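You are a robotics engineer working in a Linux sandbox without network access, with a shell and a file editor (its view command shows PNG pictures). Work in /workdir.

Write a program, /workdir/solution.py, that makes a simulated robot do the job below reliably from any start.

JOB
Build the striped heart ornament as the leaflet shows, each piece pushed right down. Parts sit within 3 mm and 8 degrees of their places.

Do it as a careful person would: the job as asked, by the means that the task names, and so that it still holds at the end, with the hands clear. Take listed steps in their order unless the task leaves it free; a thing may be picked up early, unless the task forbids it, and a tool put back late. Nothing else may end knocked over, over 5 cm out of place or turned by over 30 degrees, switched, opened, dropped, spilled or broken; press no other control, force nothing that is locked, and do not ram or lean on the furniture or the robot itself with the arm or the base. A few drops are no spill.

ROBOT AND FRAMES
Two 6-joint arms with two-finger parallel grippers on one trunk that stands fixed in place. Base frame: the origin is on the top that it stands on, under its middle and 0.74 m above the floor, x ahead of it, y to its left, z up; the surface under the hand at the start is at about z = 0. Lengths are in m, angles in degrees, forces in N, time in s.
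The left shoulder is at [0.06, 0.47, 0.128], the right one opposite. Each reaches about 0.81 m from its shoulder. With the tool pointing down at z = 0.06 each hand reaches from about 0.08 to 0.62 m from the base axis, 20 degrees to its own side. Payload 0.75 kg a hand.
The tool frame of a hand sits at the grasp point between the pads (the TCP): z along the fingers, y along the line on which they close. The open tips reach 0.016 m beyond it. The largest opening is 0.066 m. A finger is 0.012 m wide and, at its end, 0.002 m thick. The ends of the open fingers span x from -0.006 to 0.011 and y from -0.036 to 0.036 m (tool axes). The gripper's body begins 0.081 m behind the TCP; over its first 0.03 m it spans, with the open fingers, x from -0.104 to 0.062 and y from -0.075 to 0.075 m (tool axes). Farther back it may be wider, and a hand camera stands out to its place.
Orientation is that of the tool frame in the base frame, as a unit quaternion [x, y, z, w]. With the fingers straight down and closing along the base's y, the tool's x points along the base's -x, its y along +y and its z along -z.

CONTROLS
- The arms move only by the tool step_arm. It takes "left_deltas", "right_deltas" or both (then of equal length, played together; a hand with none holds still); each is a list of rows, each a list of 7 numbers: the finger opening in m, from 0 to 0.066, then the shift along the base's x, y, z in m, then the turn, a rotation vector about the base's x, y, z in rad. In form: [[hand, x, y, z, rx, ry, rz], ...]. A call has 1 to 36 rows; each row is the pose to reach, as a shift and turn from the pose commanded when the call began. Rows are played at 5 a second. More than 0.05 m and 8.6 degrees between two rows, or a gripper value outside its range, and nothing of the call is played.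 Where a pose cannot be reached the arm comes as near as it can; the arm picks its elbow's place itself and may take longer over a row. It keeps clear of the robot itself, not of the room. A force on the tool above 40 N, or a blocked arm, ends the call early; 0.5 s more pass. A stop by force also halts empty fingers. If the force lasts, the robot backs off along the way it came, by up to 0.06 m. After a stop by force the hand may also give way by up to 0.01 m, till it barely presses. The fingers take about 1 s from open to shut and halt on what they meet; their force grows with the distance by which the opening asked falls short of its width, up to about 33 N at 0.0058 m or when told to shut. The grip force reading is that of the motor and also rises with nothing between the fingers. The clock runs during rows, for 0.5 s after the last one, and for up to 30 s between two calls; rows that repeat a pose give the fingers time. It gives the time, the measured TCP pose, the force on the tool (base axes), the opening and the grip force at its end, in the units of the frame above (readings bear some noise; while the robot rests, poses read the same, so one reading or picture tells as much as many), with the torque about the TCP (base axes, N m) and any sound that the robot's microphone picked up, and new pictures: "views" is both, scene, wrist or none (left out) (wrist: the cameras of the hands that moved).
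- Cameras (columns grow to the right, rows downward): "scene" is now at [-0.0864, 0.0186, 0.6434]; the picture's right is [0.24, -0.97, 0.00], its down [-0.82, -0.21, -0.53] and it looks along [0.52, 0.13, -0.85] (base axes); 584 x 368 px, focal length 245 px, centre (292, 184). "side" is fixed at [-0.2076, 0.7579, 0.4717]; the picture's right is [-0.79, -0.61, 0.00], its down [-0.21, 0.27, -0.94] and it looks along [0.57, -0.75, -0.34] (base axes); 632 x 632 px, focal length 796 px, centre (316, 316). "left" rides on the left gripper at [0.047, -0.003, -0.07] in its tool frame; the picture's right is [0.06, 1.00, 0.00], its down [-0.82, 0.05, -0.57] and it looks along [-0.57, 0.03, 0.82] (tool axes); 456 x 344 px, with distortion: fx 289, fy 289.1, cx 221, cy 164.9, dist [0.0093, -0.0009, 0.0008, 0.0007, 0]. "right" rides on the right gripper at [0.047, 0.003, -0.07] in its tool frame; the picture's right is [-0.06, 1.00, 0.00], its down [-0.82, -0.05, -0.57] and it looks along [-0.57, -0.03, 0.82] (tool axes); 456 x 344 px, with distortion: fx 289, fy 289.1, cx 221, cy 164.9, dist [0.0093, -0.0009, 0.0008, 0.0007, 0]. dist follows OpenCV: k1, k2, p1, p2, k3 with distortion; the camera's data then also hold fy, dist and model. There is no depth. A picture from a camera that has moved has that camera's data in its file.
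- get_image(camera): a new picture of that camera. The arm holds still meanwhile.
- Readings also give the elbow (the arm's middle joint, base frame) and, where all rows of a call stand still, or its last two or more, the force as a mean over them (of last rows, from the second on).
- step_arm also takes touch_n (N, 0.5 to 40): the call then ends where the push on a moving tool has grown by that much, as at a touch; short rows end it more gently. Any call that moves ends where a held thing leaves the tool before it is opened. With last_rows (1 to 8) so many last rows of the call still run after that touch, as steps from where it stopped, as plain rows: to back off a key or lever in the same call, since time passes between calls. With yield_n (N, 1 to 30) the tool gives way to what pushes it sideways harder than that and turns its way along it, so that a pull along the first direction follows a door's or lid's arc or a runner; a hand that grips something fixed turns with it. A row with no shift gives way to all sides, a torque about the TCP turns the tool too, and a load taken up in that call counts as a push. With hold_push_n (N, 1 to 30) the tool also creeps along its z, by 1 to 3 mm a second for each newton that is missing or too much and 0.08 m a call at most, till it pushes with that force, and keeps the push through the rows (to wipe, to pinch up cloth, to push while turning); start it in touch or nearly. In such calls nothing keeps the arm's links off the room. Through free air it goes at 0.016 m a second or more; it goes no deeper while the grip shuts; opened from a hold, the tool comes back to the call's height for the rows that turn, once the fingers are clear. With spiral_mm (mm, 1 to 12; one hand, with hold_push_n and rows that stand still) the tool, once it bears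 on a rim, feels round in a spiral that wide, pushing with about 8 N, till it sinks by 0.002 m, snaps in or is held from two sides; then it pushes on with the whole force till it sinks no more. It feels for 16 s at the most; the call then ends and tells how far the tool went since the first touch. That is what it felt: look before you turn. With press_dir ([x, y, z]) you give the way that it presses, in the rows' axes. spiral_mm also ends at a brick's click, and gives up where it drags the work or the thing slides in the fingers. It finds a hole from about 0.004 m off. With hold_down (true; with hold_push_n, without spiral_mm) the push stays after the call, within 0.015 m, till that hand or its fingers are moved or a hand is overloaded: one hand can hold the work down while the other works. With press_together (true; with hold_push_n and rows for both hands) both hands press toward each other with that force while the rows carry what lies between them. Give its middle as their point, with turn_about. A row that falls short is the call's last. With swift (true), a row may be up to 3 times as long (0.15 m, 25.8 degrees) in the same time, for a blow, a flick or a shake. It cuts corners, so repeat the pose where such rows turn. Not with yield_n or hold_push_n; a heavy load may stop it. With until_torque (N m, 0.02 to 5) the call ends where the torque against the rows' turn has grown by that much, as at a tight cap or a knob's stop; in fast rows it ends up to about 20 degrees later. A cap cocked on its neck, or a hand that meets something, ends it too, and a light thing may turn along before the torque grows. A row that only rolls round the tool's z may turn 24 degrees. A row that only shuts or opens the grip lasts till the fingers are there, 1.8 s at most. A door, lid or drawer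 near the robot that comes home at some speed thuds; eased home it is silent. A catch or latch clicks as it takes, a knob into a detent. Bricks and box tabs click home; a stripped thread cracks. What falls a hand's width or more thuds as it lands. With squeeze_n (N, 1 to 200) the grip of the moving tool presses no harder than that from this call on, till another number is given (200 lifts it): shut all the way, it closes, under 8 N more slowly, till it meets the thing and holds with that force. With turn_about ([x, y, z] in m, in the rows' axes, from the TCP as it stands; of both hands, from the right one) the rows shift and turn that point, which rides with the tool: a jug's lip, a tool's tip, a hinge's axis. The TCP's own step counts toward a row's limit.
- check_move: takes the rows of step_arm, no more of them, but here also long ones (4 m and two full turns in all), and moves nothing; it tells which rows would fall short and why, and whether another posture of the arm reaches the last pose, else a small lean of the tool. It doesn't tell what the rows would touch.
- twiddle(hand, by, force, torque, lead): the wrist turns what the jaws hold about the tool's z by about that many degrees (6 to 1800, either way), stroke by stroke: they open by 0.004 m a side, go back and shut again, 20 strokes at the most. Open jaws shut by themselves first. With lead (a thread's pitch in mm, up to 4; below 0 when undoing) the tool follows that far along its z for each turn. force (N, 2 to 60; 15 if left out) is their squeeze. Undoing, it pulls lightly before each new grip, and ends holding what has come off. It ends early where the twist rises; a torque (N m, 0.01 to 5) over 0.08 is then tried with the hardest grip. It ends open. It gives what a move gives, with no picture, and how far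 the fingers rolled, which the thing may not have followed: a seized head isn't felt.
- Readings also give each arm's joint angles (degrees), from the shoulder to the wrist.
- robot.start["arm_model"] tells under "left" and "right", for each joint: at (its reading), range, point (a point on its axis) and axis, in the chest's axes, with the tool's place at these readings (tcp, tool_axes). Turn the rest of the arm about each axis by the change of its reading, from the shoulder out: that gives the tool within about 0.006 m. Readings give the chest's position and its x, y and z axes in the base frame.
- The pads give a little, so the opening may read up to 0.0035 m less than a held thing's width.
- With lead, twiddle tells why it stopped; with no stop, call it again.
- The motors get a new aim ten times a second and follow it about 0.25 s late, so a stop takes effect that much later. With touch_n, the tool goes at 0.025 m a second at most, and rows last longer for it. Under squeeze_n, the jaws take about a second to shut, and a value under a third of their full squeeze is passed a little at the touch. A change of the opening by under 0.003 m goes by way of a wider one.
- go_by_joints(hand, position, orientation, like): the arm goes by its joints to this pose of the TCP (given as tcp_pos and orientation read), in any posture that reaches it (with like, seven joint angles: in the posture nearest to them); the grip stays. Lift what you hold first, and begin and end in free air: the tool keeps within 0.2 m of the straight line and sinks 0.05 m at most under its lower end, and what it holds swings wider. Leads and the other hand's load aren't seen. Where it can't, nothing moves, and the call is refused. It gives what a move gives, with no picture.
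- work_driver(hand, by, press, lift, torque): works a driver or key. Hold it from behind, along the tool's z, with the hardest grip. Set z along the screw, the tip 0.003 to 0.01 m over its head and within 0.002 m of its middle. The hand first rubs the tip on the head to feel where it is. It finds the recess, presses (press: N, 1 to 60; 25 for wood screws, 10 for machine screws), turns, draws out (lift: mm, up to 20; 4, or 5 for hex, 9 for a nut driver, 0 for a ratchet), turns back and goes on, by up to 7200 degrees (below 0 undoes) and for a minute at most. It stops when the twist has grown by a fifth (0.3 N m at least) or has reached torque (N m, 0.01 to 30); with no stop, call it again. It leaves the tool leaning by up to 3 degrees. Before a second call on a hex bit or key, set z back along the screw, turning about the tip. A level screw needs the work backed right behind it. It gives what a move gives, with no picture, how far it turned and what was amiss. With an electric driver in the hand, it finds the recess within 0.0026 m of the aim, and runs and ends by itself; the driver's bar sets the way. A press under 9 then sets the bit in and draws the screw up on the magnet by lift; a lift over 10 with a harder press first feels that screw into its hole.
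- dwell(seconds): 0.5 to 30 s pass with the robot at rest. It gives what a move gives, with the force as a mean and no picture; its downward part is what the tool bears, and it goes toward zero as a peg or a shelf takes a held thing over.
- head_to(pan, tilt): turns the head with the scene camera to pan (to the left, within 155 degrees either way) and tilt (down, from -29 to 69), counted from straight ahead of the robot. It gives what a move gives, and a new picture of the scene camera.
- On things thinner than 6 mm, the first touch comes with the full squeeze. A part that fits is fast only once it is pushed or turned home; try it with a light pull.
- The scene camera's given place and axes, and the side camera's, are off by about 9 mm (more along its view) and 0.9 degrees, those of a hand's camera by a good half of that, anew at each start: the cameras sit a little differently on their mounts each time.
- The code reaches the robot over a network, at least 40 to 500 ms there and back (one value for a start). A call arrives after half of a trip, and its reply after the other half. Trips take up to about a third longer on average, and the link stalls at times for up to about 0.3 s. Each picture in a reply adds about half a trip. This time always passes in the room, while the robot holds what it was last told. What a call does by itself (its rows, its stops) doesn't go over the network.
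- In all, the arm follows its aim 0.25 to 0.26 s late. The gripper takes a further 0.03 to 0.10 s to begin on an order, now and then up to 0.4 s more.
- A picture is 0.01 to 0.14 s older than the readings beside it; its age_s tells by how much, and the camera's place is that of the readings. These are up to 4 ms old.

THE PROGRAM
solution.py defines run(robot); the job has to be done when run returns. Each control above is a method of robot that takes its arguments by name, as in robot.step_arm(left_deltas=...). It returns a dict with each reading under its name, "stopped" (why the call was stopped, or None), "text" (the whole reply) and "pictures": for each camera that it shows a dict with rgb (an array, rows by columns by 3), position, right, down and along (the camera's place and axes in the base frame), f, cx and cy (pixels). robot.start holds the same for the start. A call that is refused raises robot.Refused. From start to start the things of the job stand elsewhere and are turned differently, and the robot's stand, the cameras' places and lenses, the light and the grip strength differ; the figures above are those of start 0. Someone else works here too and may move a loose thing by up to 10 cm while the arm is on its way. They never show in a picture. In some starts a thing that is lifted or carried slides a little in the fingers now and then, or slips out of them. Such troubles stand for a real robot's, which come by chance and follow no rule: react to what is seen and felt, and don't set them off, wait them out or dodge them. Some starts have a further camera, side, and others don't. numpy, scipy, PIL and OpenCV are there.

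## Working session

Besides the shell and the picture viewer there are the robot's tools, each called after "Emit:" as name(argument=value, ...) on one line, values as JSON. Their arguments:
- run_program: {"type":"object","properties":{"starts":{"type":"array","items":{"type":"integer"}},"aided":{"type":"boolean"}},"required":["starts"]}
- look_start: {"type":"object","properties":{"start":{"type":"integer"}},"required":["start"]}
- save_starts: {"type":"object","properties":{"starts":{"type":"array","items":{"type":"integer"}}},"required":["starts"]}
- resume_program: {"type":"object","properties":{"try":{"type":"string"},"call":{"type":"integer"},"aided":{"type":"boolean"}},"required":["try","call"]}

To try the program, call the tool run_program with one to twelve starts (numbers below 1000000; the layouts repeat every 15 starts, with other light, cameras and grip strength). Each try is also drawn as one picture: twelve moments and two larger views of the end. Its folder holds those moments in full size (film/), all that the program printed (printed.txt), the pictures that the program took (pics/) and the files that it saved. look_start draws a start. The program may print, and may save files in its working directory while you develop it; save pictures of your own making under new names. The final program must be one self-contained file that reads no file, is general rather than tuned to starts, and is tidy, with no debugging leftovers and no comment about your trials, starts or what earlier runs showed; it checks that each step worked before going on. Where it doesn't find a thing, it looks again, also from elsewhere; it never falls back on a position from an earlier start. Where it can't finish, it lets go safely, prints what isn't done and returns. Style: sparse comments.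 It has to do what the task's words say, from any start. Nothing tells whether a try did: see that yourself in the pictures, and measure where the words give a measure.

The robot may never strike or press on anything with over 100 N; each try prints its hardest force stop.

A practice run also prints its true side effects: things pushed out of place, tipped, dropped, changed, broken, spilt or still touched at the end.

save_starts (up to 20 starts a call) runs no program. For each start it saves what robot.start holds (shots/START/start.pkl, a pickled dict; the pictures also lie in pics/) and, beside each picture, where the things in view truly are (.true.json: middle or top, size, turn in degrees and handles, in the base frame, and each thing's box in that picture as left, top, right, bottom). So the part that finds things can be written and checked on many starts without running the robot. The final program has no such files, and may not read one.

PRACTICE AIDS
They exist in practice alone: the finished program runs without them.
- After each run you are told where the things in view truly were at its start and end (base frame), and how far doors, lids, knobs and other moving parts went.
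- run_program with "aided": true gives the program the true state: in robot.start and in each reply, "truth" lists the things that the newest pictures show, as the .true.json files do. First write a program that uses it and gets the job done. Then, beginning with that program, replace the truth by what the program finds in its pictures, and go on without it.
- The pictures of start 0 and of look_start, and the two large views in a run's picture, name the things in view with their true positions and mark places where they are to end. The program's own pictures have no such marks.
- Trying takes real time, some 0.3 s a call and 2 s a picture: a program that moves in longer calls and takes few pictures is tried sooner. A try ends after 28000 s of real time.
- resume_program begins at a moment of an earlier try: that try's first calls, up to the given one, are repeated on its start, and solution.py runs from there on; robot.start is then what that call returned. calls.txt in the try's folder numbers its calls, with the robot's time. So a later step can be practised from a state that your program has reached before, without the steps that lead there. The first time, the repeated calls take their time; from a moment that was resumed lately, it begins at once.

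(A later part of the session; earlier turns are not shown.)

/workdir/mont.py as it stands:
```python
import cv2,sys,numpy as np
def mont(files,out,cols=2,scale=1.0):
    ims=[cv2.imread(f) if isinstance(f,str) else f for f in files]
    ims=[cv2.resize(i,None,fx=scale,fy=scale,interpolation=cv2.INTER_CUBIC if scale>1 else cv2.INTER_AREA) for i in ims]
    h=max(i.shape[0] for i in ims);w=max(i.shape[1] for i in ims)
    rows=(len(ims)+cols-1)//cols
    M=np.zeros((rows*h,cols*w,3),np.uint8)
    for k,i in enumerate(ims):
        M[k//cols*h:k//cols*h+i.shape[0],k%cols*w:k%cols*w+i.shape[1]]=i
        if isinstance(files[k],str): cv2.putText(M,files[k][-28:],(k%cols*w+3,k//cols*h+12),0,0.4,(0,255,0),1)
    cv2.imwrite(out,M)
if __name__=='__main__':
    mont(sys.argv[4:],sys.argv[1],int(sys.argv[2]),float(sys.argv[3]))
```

View /workdir/v/a.png

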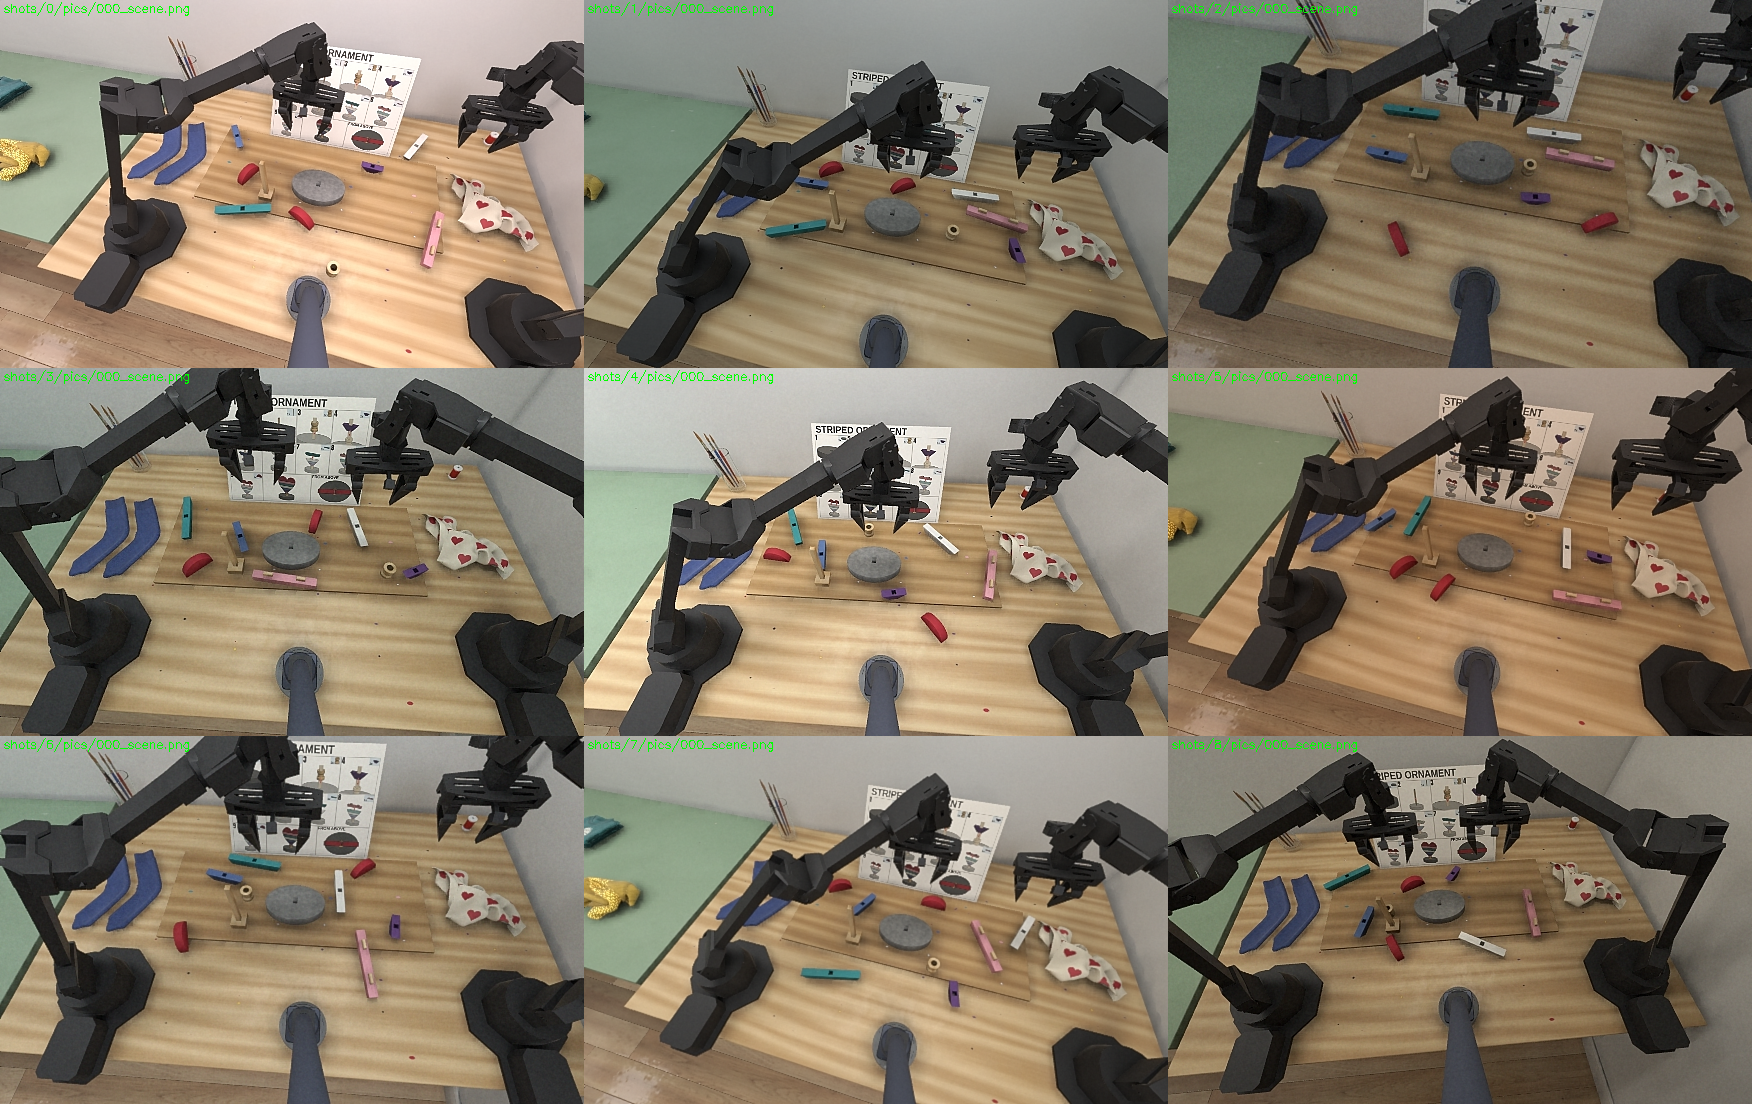

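View /workdir/v/c.png

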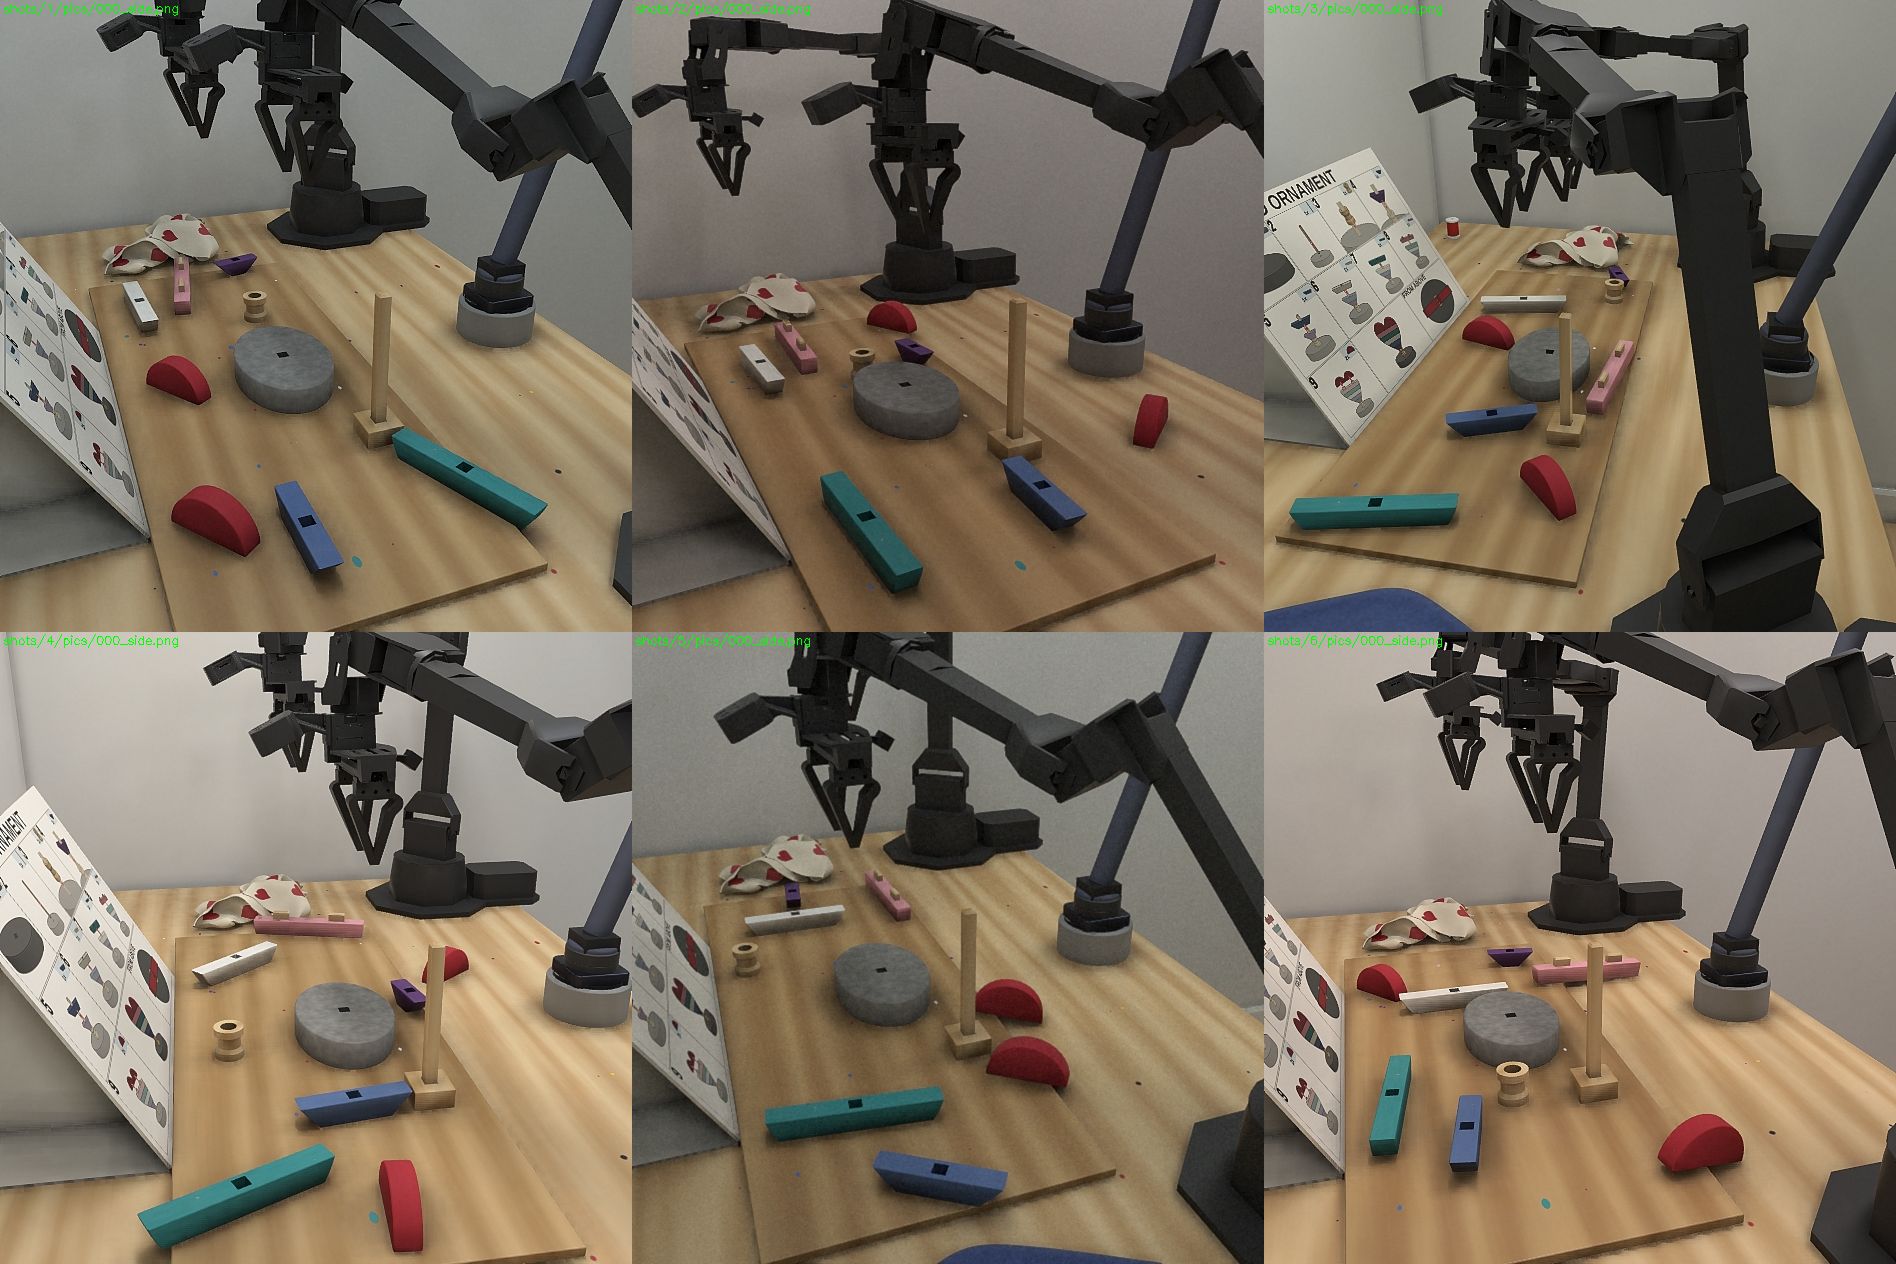

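```bash
cd /workdir; python3 - <<'E'
import pickle,numpy as np
from scipy.spatial.transform import Rotation as R
np.set_printoptions(precision=4,suppress=True,linewidth=200)
for i in range(15):
    s=pickle.load(open(f'shots/{i}/start.pkl','rb'))
    for h in ['left','right'][:2 if i<3 else 1]:
        p=s['pictures'][h];Rt=R.from_quat(s[h+'_orientation']).as_matrix()
        print(i,h,Rt.T@(p['position']-s[h+'_tcp_pos']),Rt.T@p['along'],Rt.T@p['right'],p['f'],p['cx'],p['cy'],p['dist'][:2],p['rgb'].shape[:2])
    p=s['pictures']['scene'];print('    ',p['position'],p['f'],p['rgb'].shape,p.get('dist'),s['head pan, tilt'],s['left_tcp_pos'],s['right_tcp_pos'])
E
cat > solution.py <<'E'
import numpy as np, pickle
from scipy.spatial.transform import Rotation as Rot
def tool(az,tilt):
    # az: heading of the side away from the camera; tilt>0 lifts the fingers toward az
    return Rot.from_euler('z',az,degrees=True)*Rot.from_euler('y',180-tilt,degrees=True)
def run(robot):
    st={'r':robot.start};log=[]
    def go(h,p,R,w=0.066,views='none'):
        r=st['r']
        d=np.array(p)-r[h+'_tcp_pos'];rv=(R*Rot.from_quat(r[h+'_orientation']).inv()).as_rotvec()
        n=int(max(np.linalg.norm(d)/0.03,np.linalg.norm(rv)/0.12))+1
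        rows=[[w,*map(float,d*k/n),*map(float,rv*k/n)] for k in list(range(1,n+1))+[n]]
        r=robot.step_arm(**{h+'_deltas':rows},views=views);st['r']=r
        print(h,p,np.round(np.array(r[h+'_tcp_pos'])-p,4),np.round(np.degrees((Rot.from_quat(r[h+'_orientation'])*R.inv()).as_rotvec()),1))
        log.append(r)
        return r
    r=go('left',[0.40,0.13,0.24],tool(0,20),views='wrist');print(r['text']);print({k:v for k,v in r.items() if k not in('text','pictures')})
    r=go('left',[0.42,0.03,0.30],tool(0,20),views='wrist')
    r=go('left',[0.40,-0.07,0.22],tool(0,20),views='wrist')
    r=go('left',[0.25,0.55,0.25],tool(0,0))
    r=robot.head_to(pan=0,tilt=50);print(r['text'])
    print(robot.check_move(left_deltas=[[0.06,0.7,0,0,0,0,0]]))
    print(robot.get_image(camera='left').keys())
    pickle.dump(log,open('log.pkl','wb'))
E
```

```text
0 left [ 0.0472 -0.0032 -0.0707] [-0.5742  0.0351  0.8181] [ 0.0597  0.9982 -0.0009] 289.0 221.0 164.9 [ 0.0093 -0.0009] (344, 456)
0 right [ 0.0469  0.0029 -0.0704] [-0.5741 -0.0352  0.818 ] [-0.0607  0.9982  0.0003] 289.0 221.0 164.9 [ 0.0093 -0.0009] (344, 456)
     [-0.0864  0.0186  0.6434] 245.1 (368, 584, 3) None [14.1, 57.8] [0.3405, 0.0888, 0.2291] [0.3845, -0.3027, 0.2309]
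1 left [ 0.0471 -0.0032 -0.0704] [-0.5737  0.0329  0.8183] [0.0594 0.9982 0.0015] 289.0 221.0 164.9 [ 0.0093 -0.0009] (344, 456)
1 right [ 0.0474  0.003  -0.0709] [-0.5731 -0.0359  0.8187] [-0.063   0.998  -0.0003] 289.0 221.0 164.9 [ 0.0093 -0.0009] (344, 456)
     [-0.0778  0.0169  0.6526] 256.7 (368, 584, 3) None [11.7, 51.1] [0.2875, 0.0249, 0.2603] [0.3317, -0.2538, 0.2596]
2 left [ 0.0463 -0.0028 -0.0709] [-0.5728  0.0357  0.8189] [ 0.0613  0.9982 -0.0007] 289.0 221.0 164.9 [ 0.0093 -0.0009] (344, 456)
2 right [ 0.0473  0.0032 -0.0711] [-0.5744 -0.033   0.8179] [-0.0595  0.9982 -0.0014] 289.0 221.0 164.9 [ 0.0093 -0.0009] (344, 456)
     [-0.0905  0.0139  0.6385] 287.7 (368, 584, 3) None [11.4, 61.6] [0.2874, 0.017, 0.2292] [0.4143, -0.3508, 0.2306]
3 left [ 0.0468 -0.0031 -0.0706] [-0.5723  0.0349  0.8192] [0.0616 0.9981 0.0006] 289.0 221.0 164.9 [ 0.0093 -0.0009] (344, 456)
     [-0.0837  0.0041  0.6438] 256.2 (368, 584, 3) None [3.1, 57.5] [0.334, 0.1137, 0.2666] [0.322, -0.1442, 0.2301]
4 left [ 0.0477 -0.0032 -0.071 ] [-0.5725  0.0355  0.8191] [ 0.0597  0.9982 -0.0016] 289.0 221.0 164.9 [ 0.0093 -0.0009] (344, 456)
     [-0.0803  0.0046  0.6476] 246.6 (368, 584, 3) None [3.3, 54.7] [0.2875, 0.0178, 0.2281] [0.3269, -0.2607, 0.2807]
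5 left [ 0.0469 -0.0026 -0.0708] [-0.5739  0.0353  0.8182] [ 0.0608  0.9982 -0.0006] 289.0 221.0 164.9 [ 0.0093 -0.0009] (344, 456)
     [-0.0872  0.0172  0.6422] 250.4 (368, 584, 3) None [13.2, 58.7] [0.3496, 0.0463, 0.2285] [0.2853, -0.209, 0.3137]
6 left [ 0.047  -0.0026 -0.0706] [-0.5733  0.035   0.8186] [ 0.0599  0.9982 -0.0006] 289.0 221.0 164.9 [ 0.0093 -0.0009] (344, 456)
     [-0.0883  0.0043  0.6393] 270.9 (368, 584, 3) None [3.4, 60.9] [0.2801, 0.0688, 0.2809] [0.3144, -0.2754, 0.2896]
7 left [ 0.0471 -0.0026 -0.0707] [-0.5741  0.034   0.8179] [ 0.058   0.9983 -0.0008] 289.0 221.0 164.9 [ 0.0093 -0.0009] (344, 456)
     [-0.0839  0.0201  0.6464] 241.7 (368, 584, 3) None [14.8, 55.6] [0.351, 0.036, 0.2278] [0.3466, -0.2319, 0.2306]
8 left [ 0.0473 -0.0025 -0.0706] [-0.5733  0.0365  0.8185] [ 0.0621  0.9981 -0.0012] 289.0 221.0 164.9 [ 0.0093 -0.0009] (344, 456)
     [-0.0884 -0.0051  0.6393] 232.3 (368, 584, 3) None [-4.1, 60.9] [0.3262, 0.134, 0.2296] [0.3374, -0.1023, 0.2289]
9 left [ 0.0473 -0.003  -0.0709] [-0.5718  0.0354  0.8197] [0.0619 0.9981 0.    ] 289.0 221.0 164.9 [ 0.0093 -0.0009] (344, 456)
     [-0.0854 -0.0006  0.6419] 258.7 (368, 584, 3) None [-0.4, 58.8] [0.2811, 0.0645, 0.2696] [0.3746, -0.2443, 0.2303]
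10 left [ 0.0476 -0.0027 -0.0708] [-0.5729  0.0337  0.8189] [0.0594 0.9982 0.0004] 289.0 221.0 164.9 [ 0.0093 -0.0009] (344, 456)
     [-0.0906 -0.0062  0.6374] 256.4 (368, 584, 3) None [-5.1, 62.5] [0.3508, 0.0378, 0.2283] [0.3774, -0.3537, 0.2311]
11 left [ 0.0472 -0.0034 -0.0709] [-0.5738  0.0347  0.8182] [0.0611 0.9981 0.0004] 289.0 221.0 164.9 [ 0.0093 -0.0009] (344, 456)
     [-0.0774 -0.0054  0.6512] 246.4 (368, 584, 3) None [-3.7, 52.1] [0.3381, 0.0996, 0.2652] [0.3132, -0.1621, 0.2299]
12 left [ 0.0474 -0.0025 -0.0703] [-0.574   0.0343  0.8182] [0.0602 0.9982 0.0005] 289.0 221.0 164.9 [ 0.0093 -0.0009] (344, 456)
     [-0.0879 -0.0075  0.6335] 302.5 (368, 584, 3) None [-5.9, 62.1] [0.3451, 0.07, 0.2292] [0.2891, -0.2035, 0.305]
13 left [ 0.0466 -0.0029 -0.0708] [-0.5717  0.0359  0.8197] [ 0.0611  0.9982 -0.001 ] 289.0 221.0 164.9 [ 0.0093 -0.0009] (344, 456)
     [-0.081   0.0257  0.6515] 278.0 (368, 584, 3) None [18.0, 51.9] [0.3378, 0.0991, 0.2294] [0.3402, -0.2404, 0.2305]
14 left [ 0.0475 -0.0034 -0.0709] [-0.5724  0.0352  0.8193] [ 0.0602  0.9981 -0.001 ] 289.0 221.0 164.9 [ 0.0093 -0.0009] (344, 456)
     [-0.0903  0.0021  0.6374] 227.8 (368, 584, 3) None [1.7, 62.4] [0.3379, 0.0995, 0.2289] [0.3463, -0.2323, 0.2305]
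```

Emit:
run_program(starts=[3], aided=true)

```text
start 3: the program ran to its end; ended at 12 s after 7 calls; force stops 0; side effects: none; picture: runs/002_start3/film.png
truly, at the start (base frame, m): square dowel middle [0.255, 0.18, 0.09], turned -90.0 degrees; wooden spool middle [0.258, -0.225, 0.026], turned 163.0 degrees; purple heart slat middle [0.26, -0.295, 0.021], turned -66.0 degrees; blue heart slat middle [0.346, 0.182, 0.021], turned 23.0 degrees; white heart slat middle [0.399, -0.154, 0.021], turned 13.0 degrees; teal heart slat middle [0.41, 0.356, 0.021], turned -166.0 degrees; pink heart slat middle [0.221, 0.047, 0.027], turned 84.0 degrees; red heart lobe middle [0.253, 0.286, 0.029], turned 134.0 degrees; red heart lobe middle [0.422, -0.034, 0.029], turned -16.0 degrees; cast oval base middle [0.31, 0.035, 0.025], turned -90.0 degrees; heart project board middle [0.35, 0.035, 0.015], turned -90.0 degrees; striped ornament leaflet middle [0.596, 0.035, 0.133], turned -90.0 degrees; tea towel middle [0.357, -0.45, 0.021], its own corners [[0.47, -0.361, 0.014], [0.467, -0.447, 0.01], [0.261, -0.543, 0.001], [0.388, -0.409, 0.046]], 21% lying open
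truly, at the end (base frame, m): square dowel middle [0.255, 0.18, 0.09], turned -90.0 degrees; wooden spool middle [0.258, -0.225, 0.026], turned 163.0 degrees; purple heart slat middle [0.26, -0.295, 0.021], turned -66.0 degrees; blue heart slat middle [0.346, 0.182, 0.021], turned 23.0 degrees; white heart slat middle [0.399, -0.154, 0.021], turned 13.0 degrees; teal heart slat middle [0.41, 0.356, 0.021], turned -166.0 degrees; pink heart slat middle [0.221, 0.047, 0.027], turned 84.0 degrees; red heart lobe middle [0.253, 0.286, 0.029], turned 134.0 degrees; red heart lobe middle [0.422, -0.034, 0.029], turned -16.0 degrees; cast oval base middle [0.31, 0.035, 0.025], turned -90.0 degrees; blue sock middle [0.349, 0.59, 0.004], its own corners (two of the hem, then the upper outer ends) [[0.208, 0.627, 0.005], [0.341, 0.524, 0.005], [0.501, 0.597, 0.006], [0.474, 0.647, 0.007]], the middle of its top edge [0.321, 0.595, 0.001], 100% lying open; blue sock middle [0.349, 0.495, 0.004], its own corners (two of the hem, then the upper outer ends) [[0.208, 0.532, 0.005], [0.341, 0.429, 0.005], [0.501, 0.502, 0.006], [0.474, 0.552, 0.007]], the middle of its top edge [0.321, 0.5, 0.001], 100% lying open; heart project board middle [0.35, 0.035, 0.015], turned -90.0 degrees; striped ornament leaflet middle [0.596, 0.035, 0.133], turned -90.0 degrees; tea towel middle [0.357, -0.45, 0.021], its own corners [[0.47, -0.361, 0.014], [0.467, -0.447, 0.01], [0.261, -0.543, 0.001], [0.388, -0.409, 0.046]], 21% lying open; art brush middle [0.633, 0.584, 0.126], turned -152.0 degrees
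slat', 'centre': [0.346, 0.182, 0.021], 'size': [0.11, 0.022, 0.023], 'yaw': 23.0, 'tilt': 0, 'foot_top_z': [0.009, 0.032]}, {'name': 'white heart slat', 'centre': [0.399, -0.154, 0.021], 'size': [0.142, 0.022, 0.023], 'yaw': 13.0, 'tilt': 0, 'foot_top_z': [0.009, 0.032]}, {'name': 'teal heart slat', 'centre': [0.41, 0.356, 0.021], 'size': [0.162, 0.022, 0.023], 'yaw': -166.0, 'tilt': 0, 'foot_top_z': [0.009, 0.032]}, {'name': 'pink heart slat', 'centre': [0.221, 0.047, 0.027], 'size': [0.168, 0.022, 0.035], 'yaw': 84.0, 'tilt': 0, 'foot_top_z': [0.009, 0.044]}, {'name': 'red heart lobe', 'centre': [0.253, 0.286, 0.029], 'size': [0.083, 0.022, 0.04], 'yaw': 134.0, 'tilt': 0, 'foot_top_z': [0.009, 0.049]}, {'name': 'red heart lobe', 'centre': [0.422, -0.034, 0.029], 'size': [0.083, 0.022, 0.04], 'yaw': -16.0, 'tilt': 0, 'foot_top_z': [0.009, 0.049]}, {'name': 'cast oval base', 'centre': [0.31, 0.035, 0.025], 'size': [0.16, 0.11, 0.032], 'yaw': -90.0, 'tilt': 0, 'foot_top_z': [0.009, 0.041]}, {'name': 'blue sock', 'centre': [0.349, 0.59, 0.004], 'corners': [[0.21, 0.631, 0.005], [0.221, 0.585, 0.006], [0.501, 0.597, 0.006], [0.474, 0.647, 0.007]], 'top_z': 0.012, 'own_corners': [[0.208, 0.627, 0.005], [0.341, 0.524, 0.005], [0.501, 0.597, 0.006], [0.474, 0.647, 0.007]], 'lies_open': 1.0, 'neck': [0.321, 0.595, 0.001]}, {'name': 'blue sock', 'centre': [0.349, 0.495, 0.004], 'corners': [[0.21, 0.536, 0.005], [0.221, 0.49, 0.006], [0.501, 0.502, 0.006], [0.474, 0.552, 0.007]], 'top_z': 0.012, 'own_corners': [[0.208, 0.532, 0.005], [0.341, 0.429, 0.005], [0.501, 0.502, 0.006], [0.474, 0.552, 0.007]], 'lies_open': 1.0, 'neck': [0.321, 0.5, 0.001]}, {'name': 'heart project board', 'centre': [0.35, 0.035, 0.015], 'size': [0.72, 0.3, 0.029], 'yaw': -90.0, 'tilt': 0, 'foot_top_z':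 [0.0, 0.029]}, {'name': 'striped ornament leaflet', 'centre': [0.596, 0.035, 0.133], 'size': [0.42, 0.193, 0.265], 'yaw': -90.0, 'tilt': 0, 'foot_top_z': [0.0, 0.265]}, {'name': 'tea towel', 'centre': [0.357, -0.45, 0.021], 'corners': [[0.261, -0.543, 0.001], [0.294, -0.584, 0.001], [0.467, -0.447, 0.01], [0.47, -0.361, 0.014]], 'top_z': 0.056, 'own_corners': [[0.47, -0.361, 0.014], [0.467, -0.447, 0.01], [0.261, -0.543, 0.001], [0.388, -0.409, 0.046]], 'lies_open': 0.21}, {'name': 'art brush', 'centre': [0.633, 0.584, 0.126], 'size': [0.225, 0.009, 0.01], 'yaw': -152.0, 'tilt': 90, 'foot_top_z': [0.014, 0.239]}], 'pictures': {}}
dict_keys(['stopped', 'text', 'taken', 'truth', 'pictures'])
```

```bash
cd /workdir; ls -R runs | head -50; cut -c1-420 runs/002_start3/printed.txt | head -70; cut -c1-200 runs/002_start3/calls.txt; python3 - <<'E'
import cv2,glob
from mont import mont
fs=sorted(glob.glob('runs/002_start3/pics/*left.png'))
print(fs)
mont([cv2.imread(f)[::-1,::-1] for f in fs[:4]],'v/a.png',2,2)
E
```

```text
runs:
002_start3

runs/002_start3:
calls.txt
film
film.png
log.pkl
pics
printed.txt
solution.py

runs/002_start3/film:
00_0s.png
01_0s.png
02_10s.png
03_10s.png
04_10s.png
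05_10s.png
06_11s.png
07_11s.png
08_11s.png
09_11s.png
10_12s.png
11_12s.png

runs/002_start3/pics:
000_left.json
000_left.png
000_right.json
000_right.png
000_scene.json
000_scene.png
000_side.json
000_side.png
001_left.json
001_left.png
002_left.json
002_left.png
003_left.json
003_left.png
006_scene.json
006_scene.png
008_left.json
008_left.png
left [0.4, 0.13, 0.24] [ 0.0002 -0.0018 -0.0063] [ 0.6  1.  -0.6]
clock: 1.5
left_tcp_pos: [0.4002, 0.1282, 0.2337]
left_orientation: [0.006, 0.986, 0.004, 0.165]
left_force: [9.0, -10.5, 5.1]
left_ft_torque: [0.05, 0.22, 0.04]
left_width: 0.0661
left_finger_force: 0.0
left_joint angles: [51.3, 16.2, 0.0, 69.4, -15.1, 82.8, 50.9]
left_elbow: [0.148, 0.36, 0.4]
right_tcp_pos: [0.3223, -0.1436, 0.2293]
right_orientation: [-0.002, 1.0, -0.005, -0.004]
right_force: [3.6, 4.7, 3.8]
right_ft_torque: [-0.09, 0.14, 0.01]
right_width: 0.0661
right_finger_force: 0.1
right_joint angles: [51.2, 12.3, 0.0, 73.8, 0.0, 94.7, 50.9]
right_elbow: [0.1359, -0.375, 0.409]
left joints allow a turn about the tool's z of: [220.0, -120.0]
chest position: [0.0001, -0.0002, 0.1281]
chest axes: [[1.0, 0.0, 0.0], [0.0, 1.0, 0.0], [0.0, 0.0, 1.0]]
head pan, tilt: [3.1, 57.5]
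{'stopped': None, 'clock': 1.5, 'left_tcp_pos': [0.4002, 0.1282, 0.2337], 'left_orientation': [0.006, 0.986, 0.004, 0.165], 'left_force': [9.0, -10.5, 5.1], 'left_ft_torque': [0.05, 0.22, 0.04], 'left_width': 0.0661, 'left_finger_force': 0.0, 'left_joint angles': [51.3, 16.2, 0.0, 69.4, -15.1, 82.8, 50.9], 'left_elbow': [0.148, 0.36, 0.4], 'right_tcp_pos': [0.3223, -0.1436, 0.2293], 'right_orientation': [-0.002, 1.0,
left [0.42, 0.03, 0.3] [-0.0047  0.0289 -0.0199] [-0.2 -0.1  0.2]
left [0.4, -0.07, 0.22] [0.0105 0.1242 0.0598] [-0.4 -0.2 -0.2]
left [0.25, 0.55, 0.25] [-0.0006 -0.0017  0.0102] [-0.9 -1.3  0.8]
clock: 11.0
left_tcp_pos: [0.2492, 0.5487, 0.26]
left_orientation: [-0.007, 1.0, -0.008, 0.011]
left_force: [-0.7, -1.1, 1.1]
left_ft_torque: [0.1, -0.11, 0.02]
left_width: 0.0661
left_finger_force: 0.1
left_joint angles: [-23.9, -29.3, 0.0, 111.5, 1.3, 97.1, -23.0]
left_elbow: [-0.027, 0.432, 0.4191]
right_tcp_pos: [0.3222, -0.1438, 0.2292]
right_orientation: [-0.002, 1.0, -0.005, -0.003]
right_force: [1.0, 1.5, 0.5]
right_ft_torque: [-0.04, 0.08, 0.02]
right_width: 0.0661
right_finger_force: 0.0
right_joint angles: [51.2, 12.2, 0.0, 73.9, 0.0, 94.6, 50.9]
right_elbow: [0.1359, -0.375, 0.409]
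chest position: [0.0001, -0.0002, 0.1281]
chest axes: [[1.0, 0.0, 0.0], [0.0, 1.0, 0.0], [0.0, 0.0, 1.0]]
head pan, tilt: [-0.1, 50.0]
{'stopped': None, 'text': 'left hand would fall short: row 1 (row 1: the arm is stretched; short by 0.384 m and 0.0 degrees; no clear posture reaches the last pose from here)', 'left hand would fall short': 'row 1 (row 1: the arm is stretched; short by 0.384 m and 0.0 degrees; no clear posture reaches the last pose from here)', 'truth': [{'name': 'square dowel', 'centre': [0.255, 0.18, 0.09], 'size': [0.012, 0.012, 0
dict_keys(['stopped', 'text', 'taken', 'truth', 'pictures'])
1 1.5 s step_arm
2 3.6 s step_arm
3 4.7 s step_arm
4 9.6 s step_arm
5 11.0 s head_to
6 11.4 s check_move
7 11.7 s get_image
['runs/002_start3/pics/000_left.png', 'runs/002_start3/pics/001_left.png', 'runs/002_start3/pics/002_left.png', 'runs/002_start3/pics/003_left.png', 'runs/002_start3/pics/008_left.png']
```

View /workdir/v/a.png

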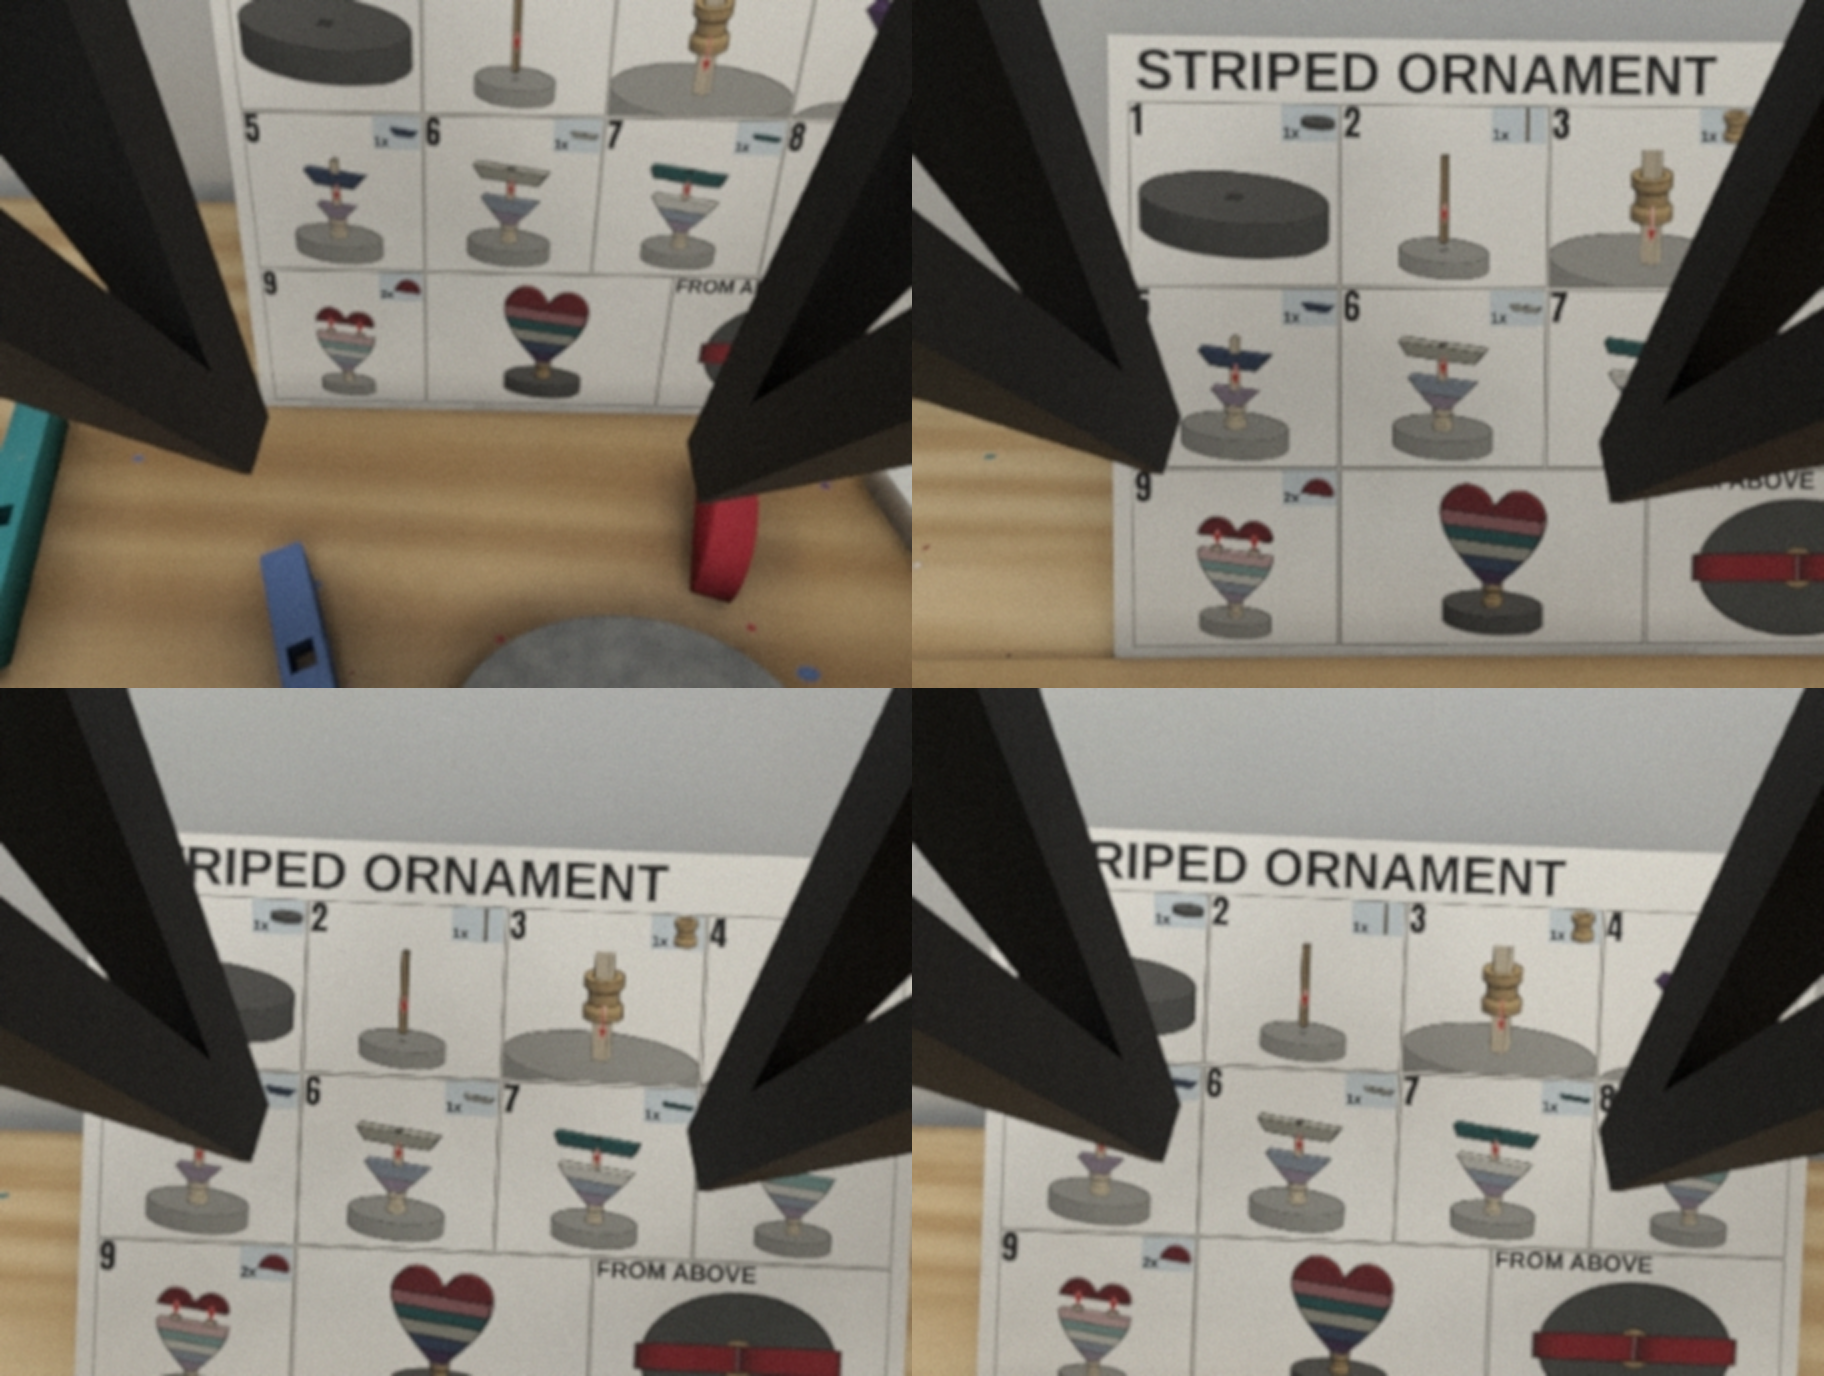

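```bash
cd /workdir; mkdir -p exp; cat > exp/lib0.py <<'E'
import numpy as np, pickle
from scipy.spatial.transform import Rotation as Rot
np.set_printoptions(precision=2,suppress=True,linewidth=200)
def rot(axis,deg): return Rot.from_euler(axis,deg,degrees=True).as_matrix()
def pose(R=None,p=(0,0,0)):
    T=np.eye(4)
    if R is not None: T[:3,:3]=R
    T[:3,3]=p
    return T
def rv(R): return Rot.from_matrix(R[:3,:3]).as_rotvec()
SH={'left':np.array([0.06,0.47,0.128]),'right':np.array([0.06,-0.47,0.128])}
def fk(h,q):
    return pose(rot('z',q[0])@rot('y',q[1]),SH[h])@pose(rot('y',q[2]-90),(0.05955,0,0.3))@pose(rot('x',q[3])@rot('y',q[4]),(0.3,0,0))@pose(rot('x',q[5])@rot('y',90),(0.19974,0,0))
def joints(r,h):
    q=np.delete(r[h+'_joint angles'],2)
    return q*([-1,1,1,-1,1,-1] if h=='left' else 1)
def ik(h,T):
    w=T[:3,3]-0.19974*T[:3,2]-SH[h]
    q1=np.degrees(np.arctan2(w[1],w[0]));r=np.hypot(w[0],w[1]);d=np.linalg.norm(w);a=np.hypot(0.05955,0.3);b=0.3
    al=np.degrees(np.arccos((a*a+d*d-b*b)/(2*a*d)));be=np.degrees(np.arccos((b*b+d*d-a*a)/(2*b*d)))
    e=np.degrees(np.arctan2(r,w[2]))
    q2=e-al-np.degrees(np.arctan2(0.05955,0.3));q3=e+be-q2
    M=(rot('z',q1)@rot('y',q2+q3-90)).T@T[:3,:3]@rot('y',-90)
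    return np.r_[q1,q2,q3,Rot.from_matrix(M).as_euler('XYX',degrees=True)]
def tool(p,az,tilt): return pose(rot('z',az)@rot('y',180+tilt),p)  # az: heading of the big mount; tilt>0: camera over the fingers
def read(r,h): return pose(Rot.from_quat(r[h+'_orientation']).as_matrix(),r[h+'_tcp_pos'])
class Bot:
    def __init__(s,robot):
        s.robot=robot;s.r=robot.start;s.log=[]
        s.cmd={h:pose(rot('y',180),s.r[h+'_tcp_pos']) for h in SH};s.w={h:0.066 for h in SH}
    def rows(s,h,Ts,**kw):
        c=s.cmd[h]
        rows=[[s.w[h],*map(float,T[:3,3]-c[:3,3]),*map(float,rv(T@np.linalg.inv(c)))] for T in Ts]
        s.r=s.robot.step_arm(**{h+'_deltas':rows},**kw);s.cmd[h]=Ts[-1]
        s.log.append(dict(s.r,cmd=Ts[-1],hand=h))
        extra={k:v for k,v in s.r.items() if not k.startswith(('left_','right_','chest','head','clock','text','truth','pictures')) and v is not None and 'joints allow' not in k}
        if extra: print(extra)
        return s.r
    def goj(s,h,T,**kw):
        a=ik(h,s.cmd[h]);b=ik(h,T);n=int(max(np.abs(b-a)/[2.5,2.5,2.5,4,4,4]))+1
        Ts=[fk(h,a+(b-a)*k/n) for k in range(1,n+1)]
        while len(Ts)>35: s.rows(h,Ts[:30]);Ts=Ts[30:]
        return s.rows(h,Ts+Ts[-1:],**kw)
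    def go(s,h,T,step=0.02,hold=1,**kw):
        c=s.cmd[h];d=T[:3,3]-c[:3,3];w=rv(T@np.linalg.inv(c))
        n=int(max(np.linalg.norm(d)/step,np.linalg.norm(w)/0.1))+1
        Ts=[pose(Rot.from_rotvec(w*k/n).as_matrix()@c[:3,:3],c[:3,3]+d*k/n) for k in range(1,n+1)]
        while len(Ts)+hold>36: s.rows(h,Ts[:25]);Ts=Ts[25:]
        return s.rows(h,Ts+Ts[-1:]*hold,**kw)
    def show(s,h,tag=''):
        T=read(s.r,h);c=s.cmd[h]
        print(tag,'t',s.r['clock'],'p',T[:3,3]*1000,'e',(T[:3,3]-c[:3,3])*1000,'dq',ik(h,T)-ik(h,c),'F',s.r[h+'_force'])
    def save(s): pickle.dump(s.log,open('log.pkl','wb'))
E
cat exp/lib0.py - > solution.py <<'E'
def run(robot):
    b=Bot(robot)
    b.go('right',tool([0.3,-0.4,0.25],0,0))
    h='left'
    b.go(h,tool([0.3,0.1,0.28],0,0))
    T=tool([0.31,0.04,0.22],90,45)
    b.goj(h,T);b.show(h,'arr')
    for k in range(4):
        b.r=robot.dwell(seconds=1);b.show(h,'dwell')
    for k in range(2):
        b.go(h,T);b.show(h,'same')
    for ax in range(3):
        for d in [1,2,3,4,6,5,4,3,2,0,-2,0]:
            U=T.copy();U[ax,3]+=d/1000
            b.go(h,U);b.show(h,'xyz'[ax]+str(d))
    b.save()
E
```

```text
(no output)
```

Emit:
run_program(starts=[3])

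```text
start 3: the program ran to its end; ended at 62 s after 45 calls; force stops 0; side effects: none; picture: runs/003_start3/film.png
truly, at the start (base frame, m): square dowel middle [0.255, 0.18, 0.09], turned -90.0 degrees; wooden spool middle [0.258, -0.225, 0.026], turned 163.0 degrees; purple heart slat middle [0.26, -0.295, 0.021], turned -66.0 degrees; blue heart slat middle [0.346, 0.182, 0.021], turned 23.0 degrees; white heart slat middle [0.399, -0.154, 0.021], turned 13.0 degrees; teal heart slat middle [0.41, 0.356, 0.021], turned -166.0 degrees; pink heart slat middle [0.221, 0.047, 0.027], turned 84.0 degrees; red heart lobe middle [0.253, 0.286, 0.029], turned 134.0 degrees; red heart lobe middle [0.422, -0.034, 0.029], turned -16.0 degrees; cast oval base middle [0.31, 0.035, 0.025], turned -90.0 degrees; heart project board middle [0.35, 0.035, 0.015], turned -90.0 degrees; striped ornament leaflet middle [0.596, 0.035, 0.133], turned -90.0 degrees; tea towel middle [0.357, -0.45, 0.021], its own corners [[0.47, -0.361, 0.014], [0.467, -0.447, 0.01], [0.261, -0.543, 0.001], [0.388, -0.409, 0.046]], 21% lying open
truly, at the end (base frame, m): square dowel middle [0.255, 0.18, 0.09], turned -90.0 degrees; wooden spool middle [0.258, -0.225, 0.026], turned 163.0 degrees; purple heart slat middle [0.26, -0.295, 0.021], turned -66.0 degrees; blue heart slat middle [0.346, 0.182, 0.021], turned 23.0 degrees; white heart slat middle [0.399, -0.154, 0.021], turned 13.0 degrees; teal heart slat middle [0.41, 0.356, 0.021], turned -166.0 degrees; pink heart slat middle [0.221, 0.047, 0.027], turned 84.0 degrees; red heart lobe middle [0.253, 0.286, 0.029], turned 134.0 degrees; red heart lobe middle [0.422, -0.034, 0.029], turned -16.0 degrees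; cast oval base middle [0.31, 0.035, 0.025], turned -90.0 degrees; heart project board middle [0.35, 0.035, 0.015], turned -90.0 degrees; tea towel middle [0.357, -0.45, 0.021], its own corners [[0.47, -0.361, 0.014], [0.467, -0.447, 0.01], [0.261, -0.543, 0.001], [0.388, -0.409, 0.046]], 21% lying open; striped ornament leaflet middle [0.596, 0.035, 0.133], turned -90.0 degrees; thread spool middle [0.66, -0.515, 0.022], turned 90.0 degrees
0.95  1.57  1.16 -1.44] F [5.6, -5.8, 0.0]
y3 t 36.8 p [309.9  41.6 214. ] e [-0.1 -1.4 -6. ] dq [-0.33  1.14 -1.15  1.72  1.28 -1.73] F [4.9, -6.1, 0.3]
y4 t 37.9 p [310.5  42.6 214.8] e [ 0.5 -1.4 -5.2] dq [-0.32  1.12 -1.27  1.9   1.27 -1.84] F [6.9, -7.9, 0.4]
y6 t 39.1 p [309.4  44.3 214.3] e [-0.6 -1.7 -5.7] dq [-0.47  1.09 -1.18  1.97  1.22 -1.99] F [6.6, -9.4, 0.6]
y5 t 40.3 p [309.7  44.6 214.4] e [-0.3 -0.4 -5.6] dq [-0.31  0.95 -1.01  1.88  1.3  -1.8 ] F [3.8, -4.9, -0.3]
y4 t 41.5 p [309.6  44.7 214.6] e [-0.4  0.7 -5.4] dq [-0.21  0.77 -0.82  1.83  1.36 -1.69] F [1.9, -3.0, -2.5]
y3 t 42.7 p [309.6  44.7 214.8] e [-0.4  1.7 -5.2] dq [-0.06  0.64 -0.65  1.6   1.44 -1.45] F [0.8, 0.2, -2.3]
y2 t 43.9 p [309.7  44.4 214.8] e [-0.3  2.4 -5.2] dq [ 0.02  0.56 -0.54  1.55  1.47 -1.35] F [-0.5, 0.5, -1.9]
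y0 t 45.1 p [308.3  43.3 215.4] e [-1.7  3.3 -4.6] dq [-0.02  0.22 -0.2   1.46  1.41 -1.49] F [-3.5, 4.3, -2.7]
y-2 t 46.3 p [308.7  42.2 217.9] e [-1.3  4.2 -2.1] dq [ 0.1  -0.1  -0.15  1.39  1.4  -1.32] F [-3.8, 5.7, -2.7]
y0 t 47.5 p [308.6  42.  218.1] e [-1.4  2.  -1.9] dq [-0.13  0.19 -0.56  1.56  1.37 -1.65] F [2.1, -0.3, -0.1]
z1 t 48.7 p [308.6  42.  218.2] e [-1.4  2.  -2.8] dq [-0.13  0.23 -0.43  1.47  1.24 -1.52] F [-0.9, 0.2, -1.6]
z2 t 49.9 p [308.5  42.1 218.2] e [-1.5  2.1 -3.8] dq [-0.17  0.28 -0.37  1.59  1.21 -1.57] F [-1.8, 1.6, -3.3]
z3 t 51.1 p [308.5  42.1 218.4] e [-1.5  2.1 -4.6] dq [-0.17  0.31 -0.25  1.51  1.09 -1.45] F [-1.3, 1.2, -2.1]
z4 t 52.3 p [308.5  42.4 219.9] e [-1.5  2.4 -4.1] dq [-0.14  0.25 -0.27  1.53  1.18 -1.47] F [-3.3, 4.5, -3.5]
z6 t 53.5 p [308.1  42.6 220.3] e [-1.9  2.6 -5.7] dq [-0.14  0.35 -0.18  1.49  1.28 -1.34] F [-2.5, 2.4, -4.8]
z5 t 54.7 p [308.3  42.3 220.7] e [-1.7  2.3 -4.3] dq [-0.15  0.35 -0.44  1.61  1.43 -1.62] F [-2.7, 2.9, -3.5]
z4 t 55.9 p [308.4  42.2 221. ] e [-1.6  2.2 -3. ] dq [-0.16  0.3  -0.6   1.71  1.54 -1.68] F [-2.5, 2.8, -1.3]
z3 t 57.1 p [309.   42.  221.2] e [-1.   2.  -1.8] dq [-0.1   0.29 -0.76  1.69  1.56 -1.68] F [0.0, 0.1, 0.6]
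z2 t 58.3 p [309.4  41.6 221.6] e [-0.6  1.6 -0.4] dq [-0.1   0.26 -0.93  1.69  1.57 -1.55] F [2.0, -1.9, 1.2]
z0 t 59.5 p [309.9  41.2 221.5] e [-0.1  1.2  1.5] dq [-0.15  0.19 -1.17  1.97  1.55 -1.83] F [2.4, -2.1, 3.1]
z-2 t 60.7 p [309.4  41.3 219.7] e [-0.6  1.3  1.7] dq [-0.13  0.12 -1.07  1.77  1.56 -1.64] F [2.8, -3.1, 3.7]
z0 t 61.9 p [309.4  41.3 219.5] e [-0.6  1.3 -0.5] dq [-0.14  0.25 -0.86  1.67  1.39 -1.52] F [0.4, -0.4, -1.2]
```

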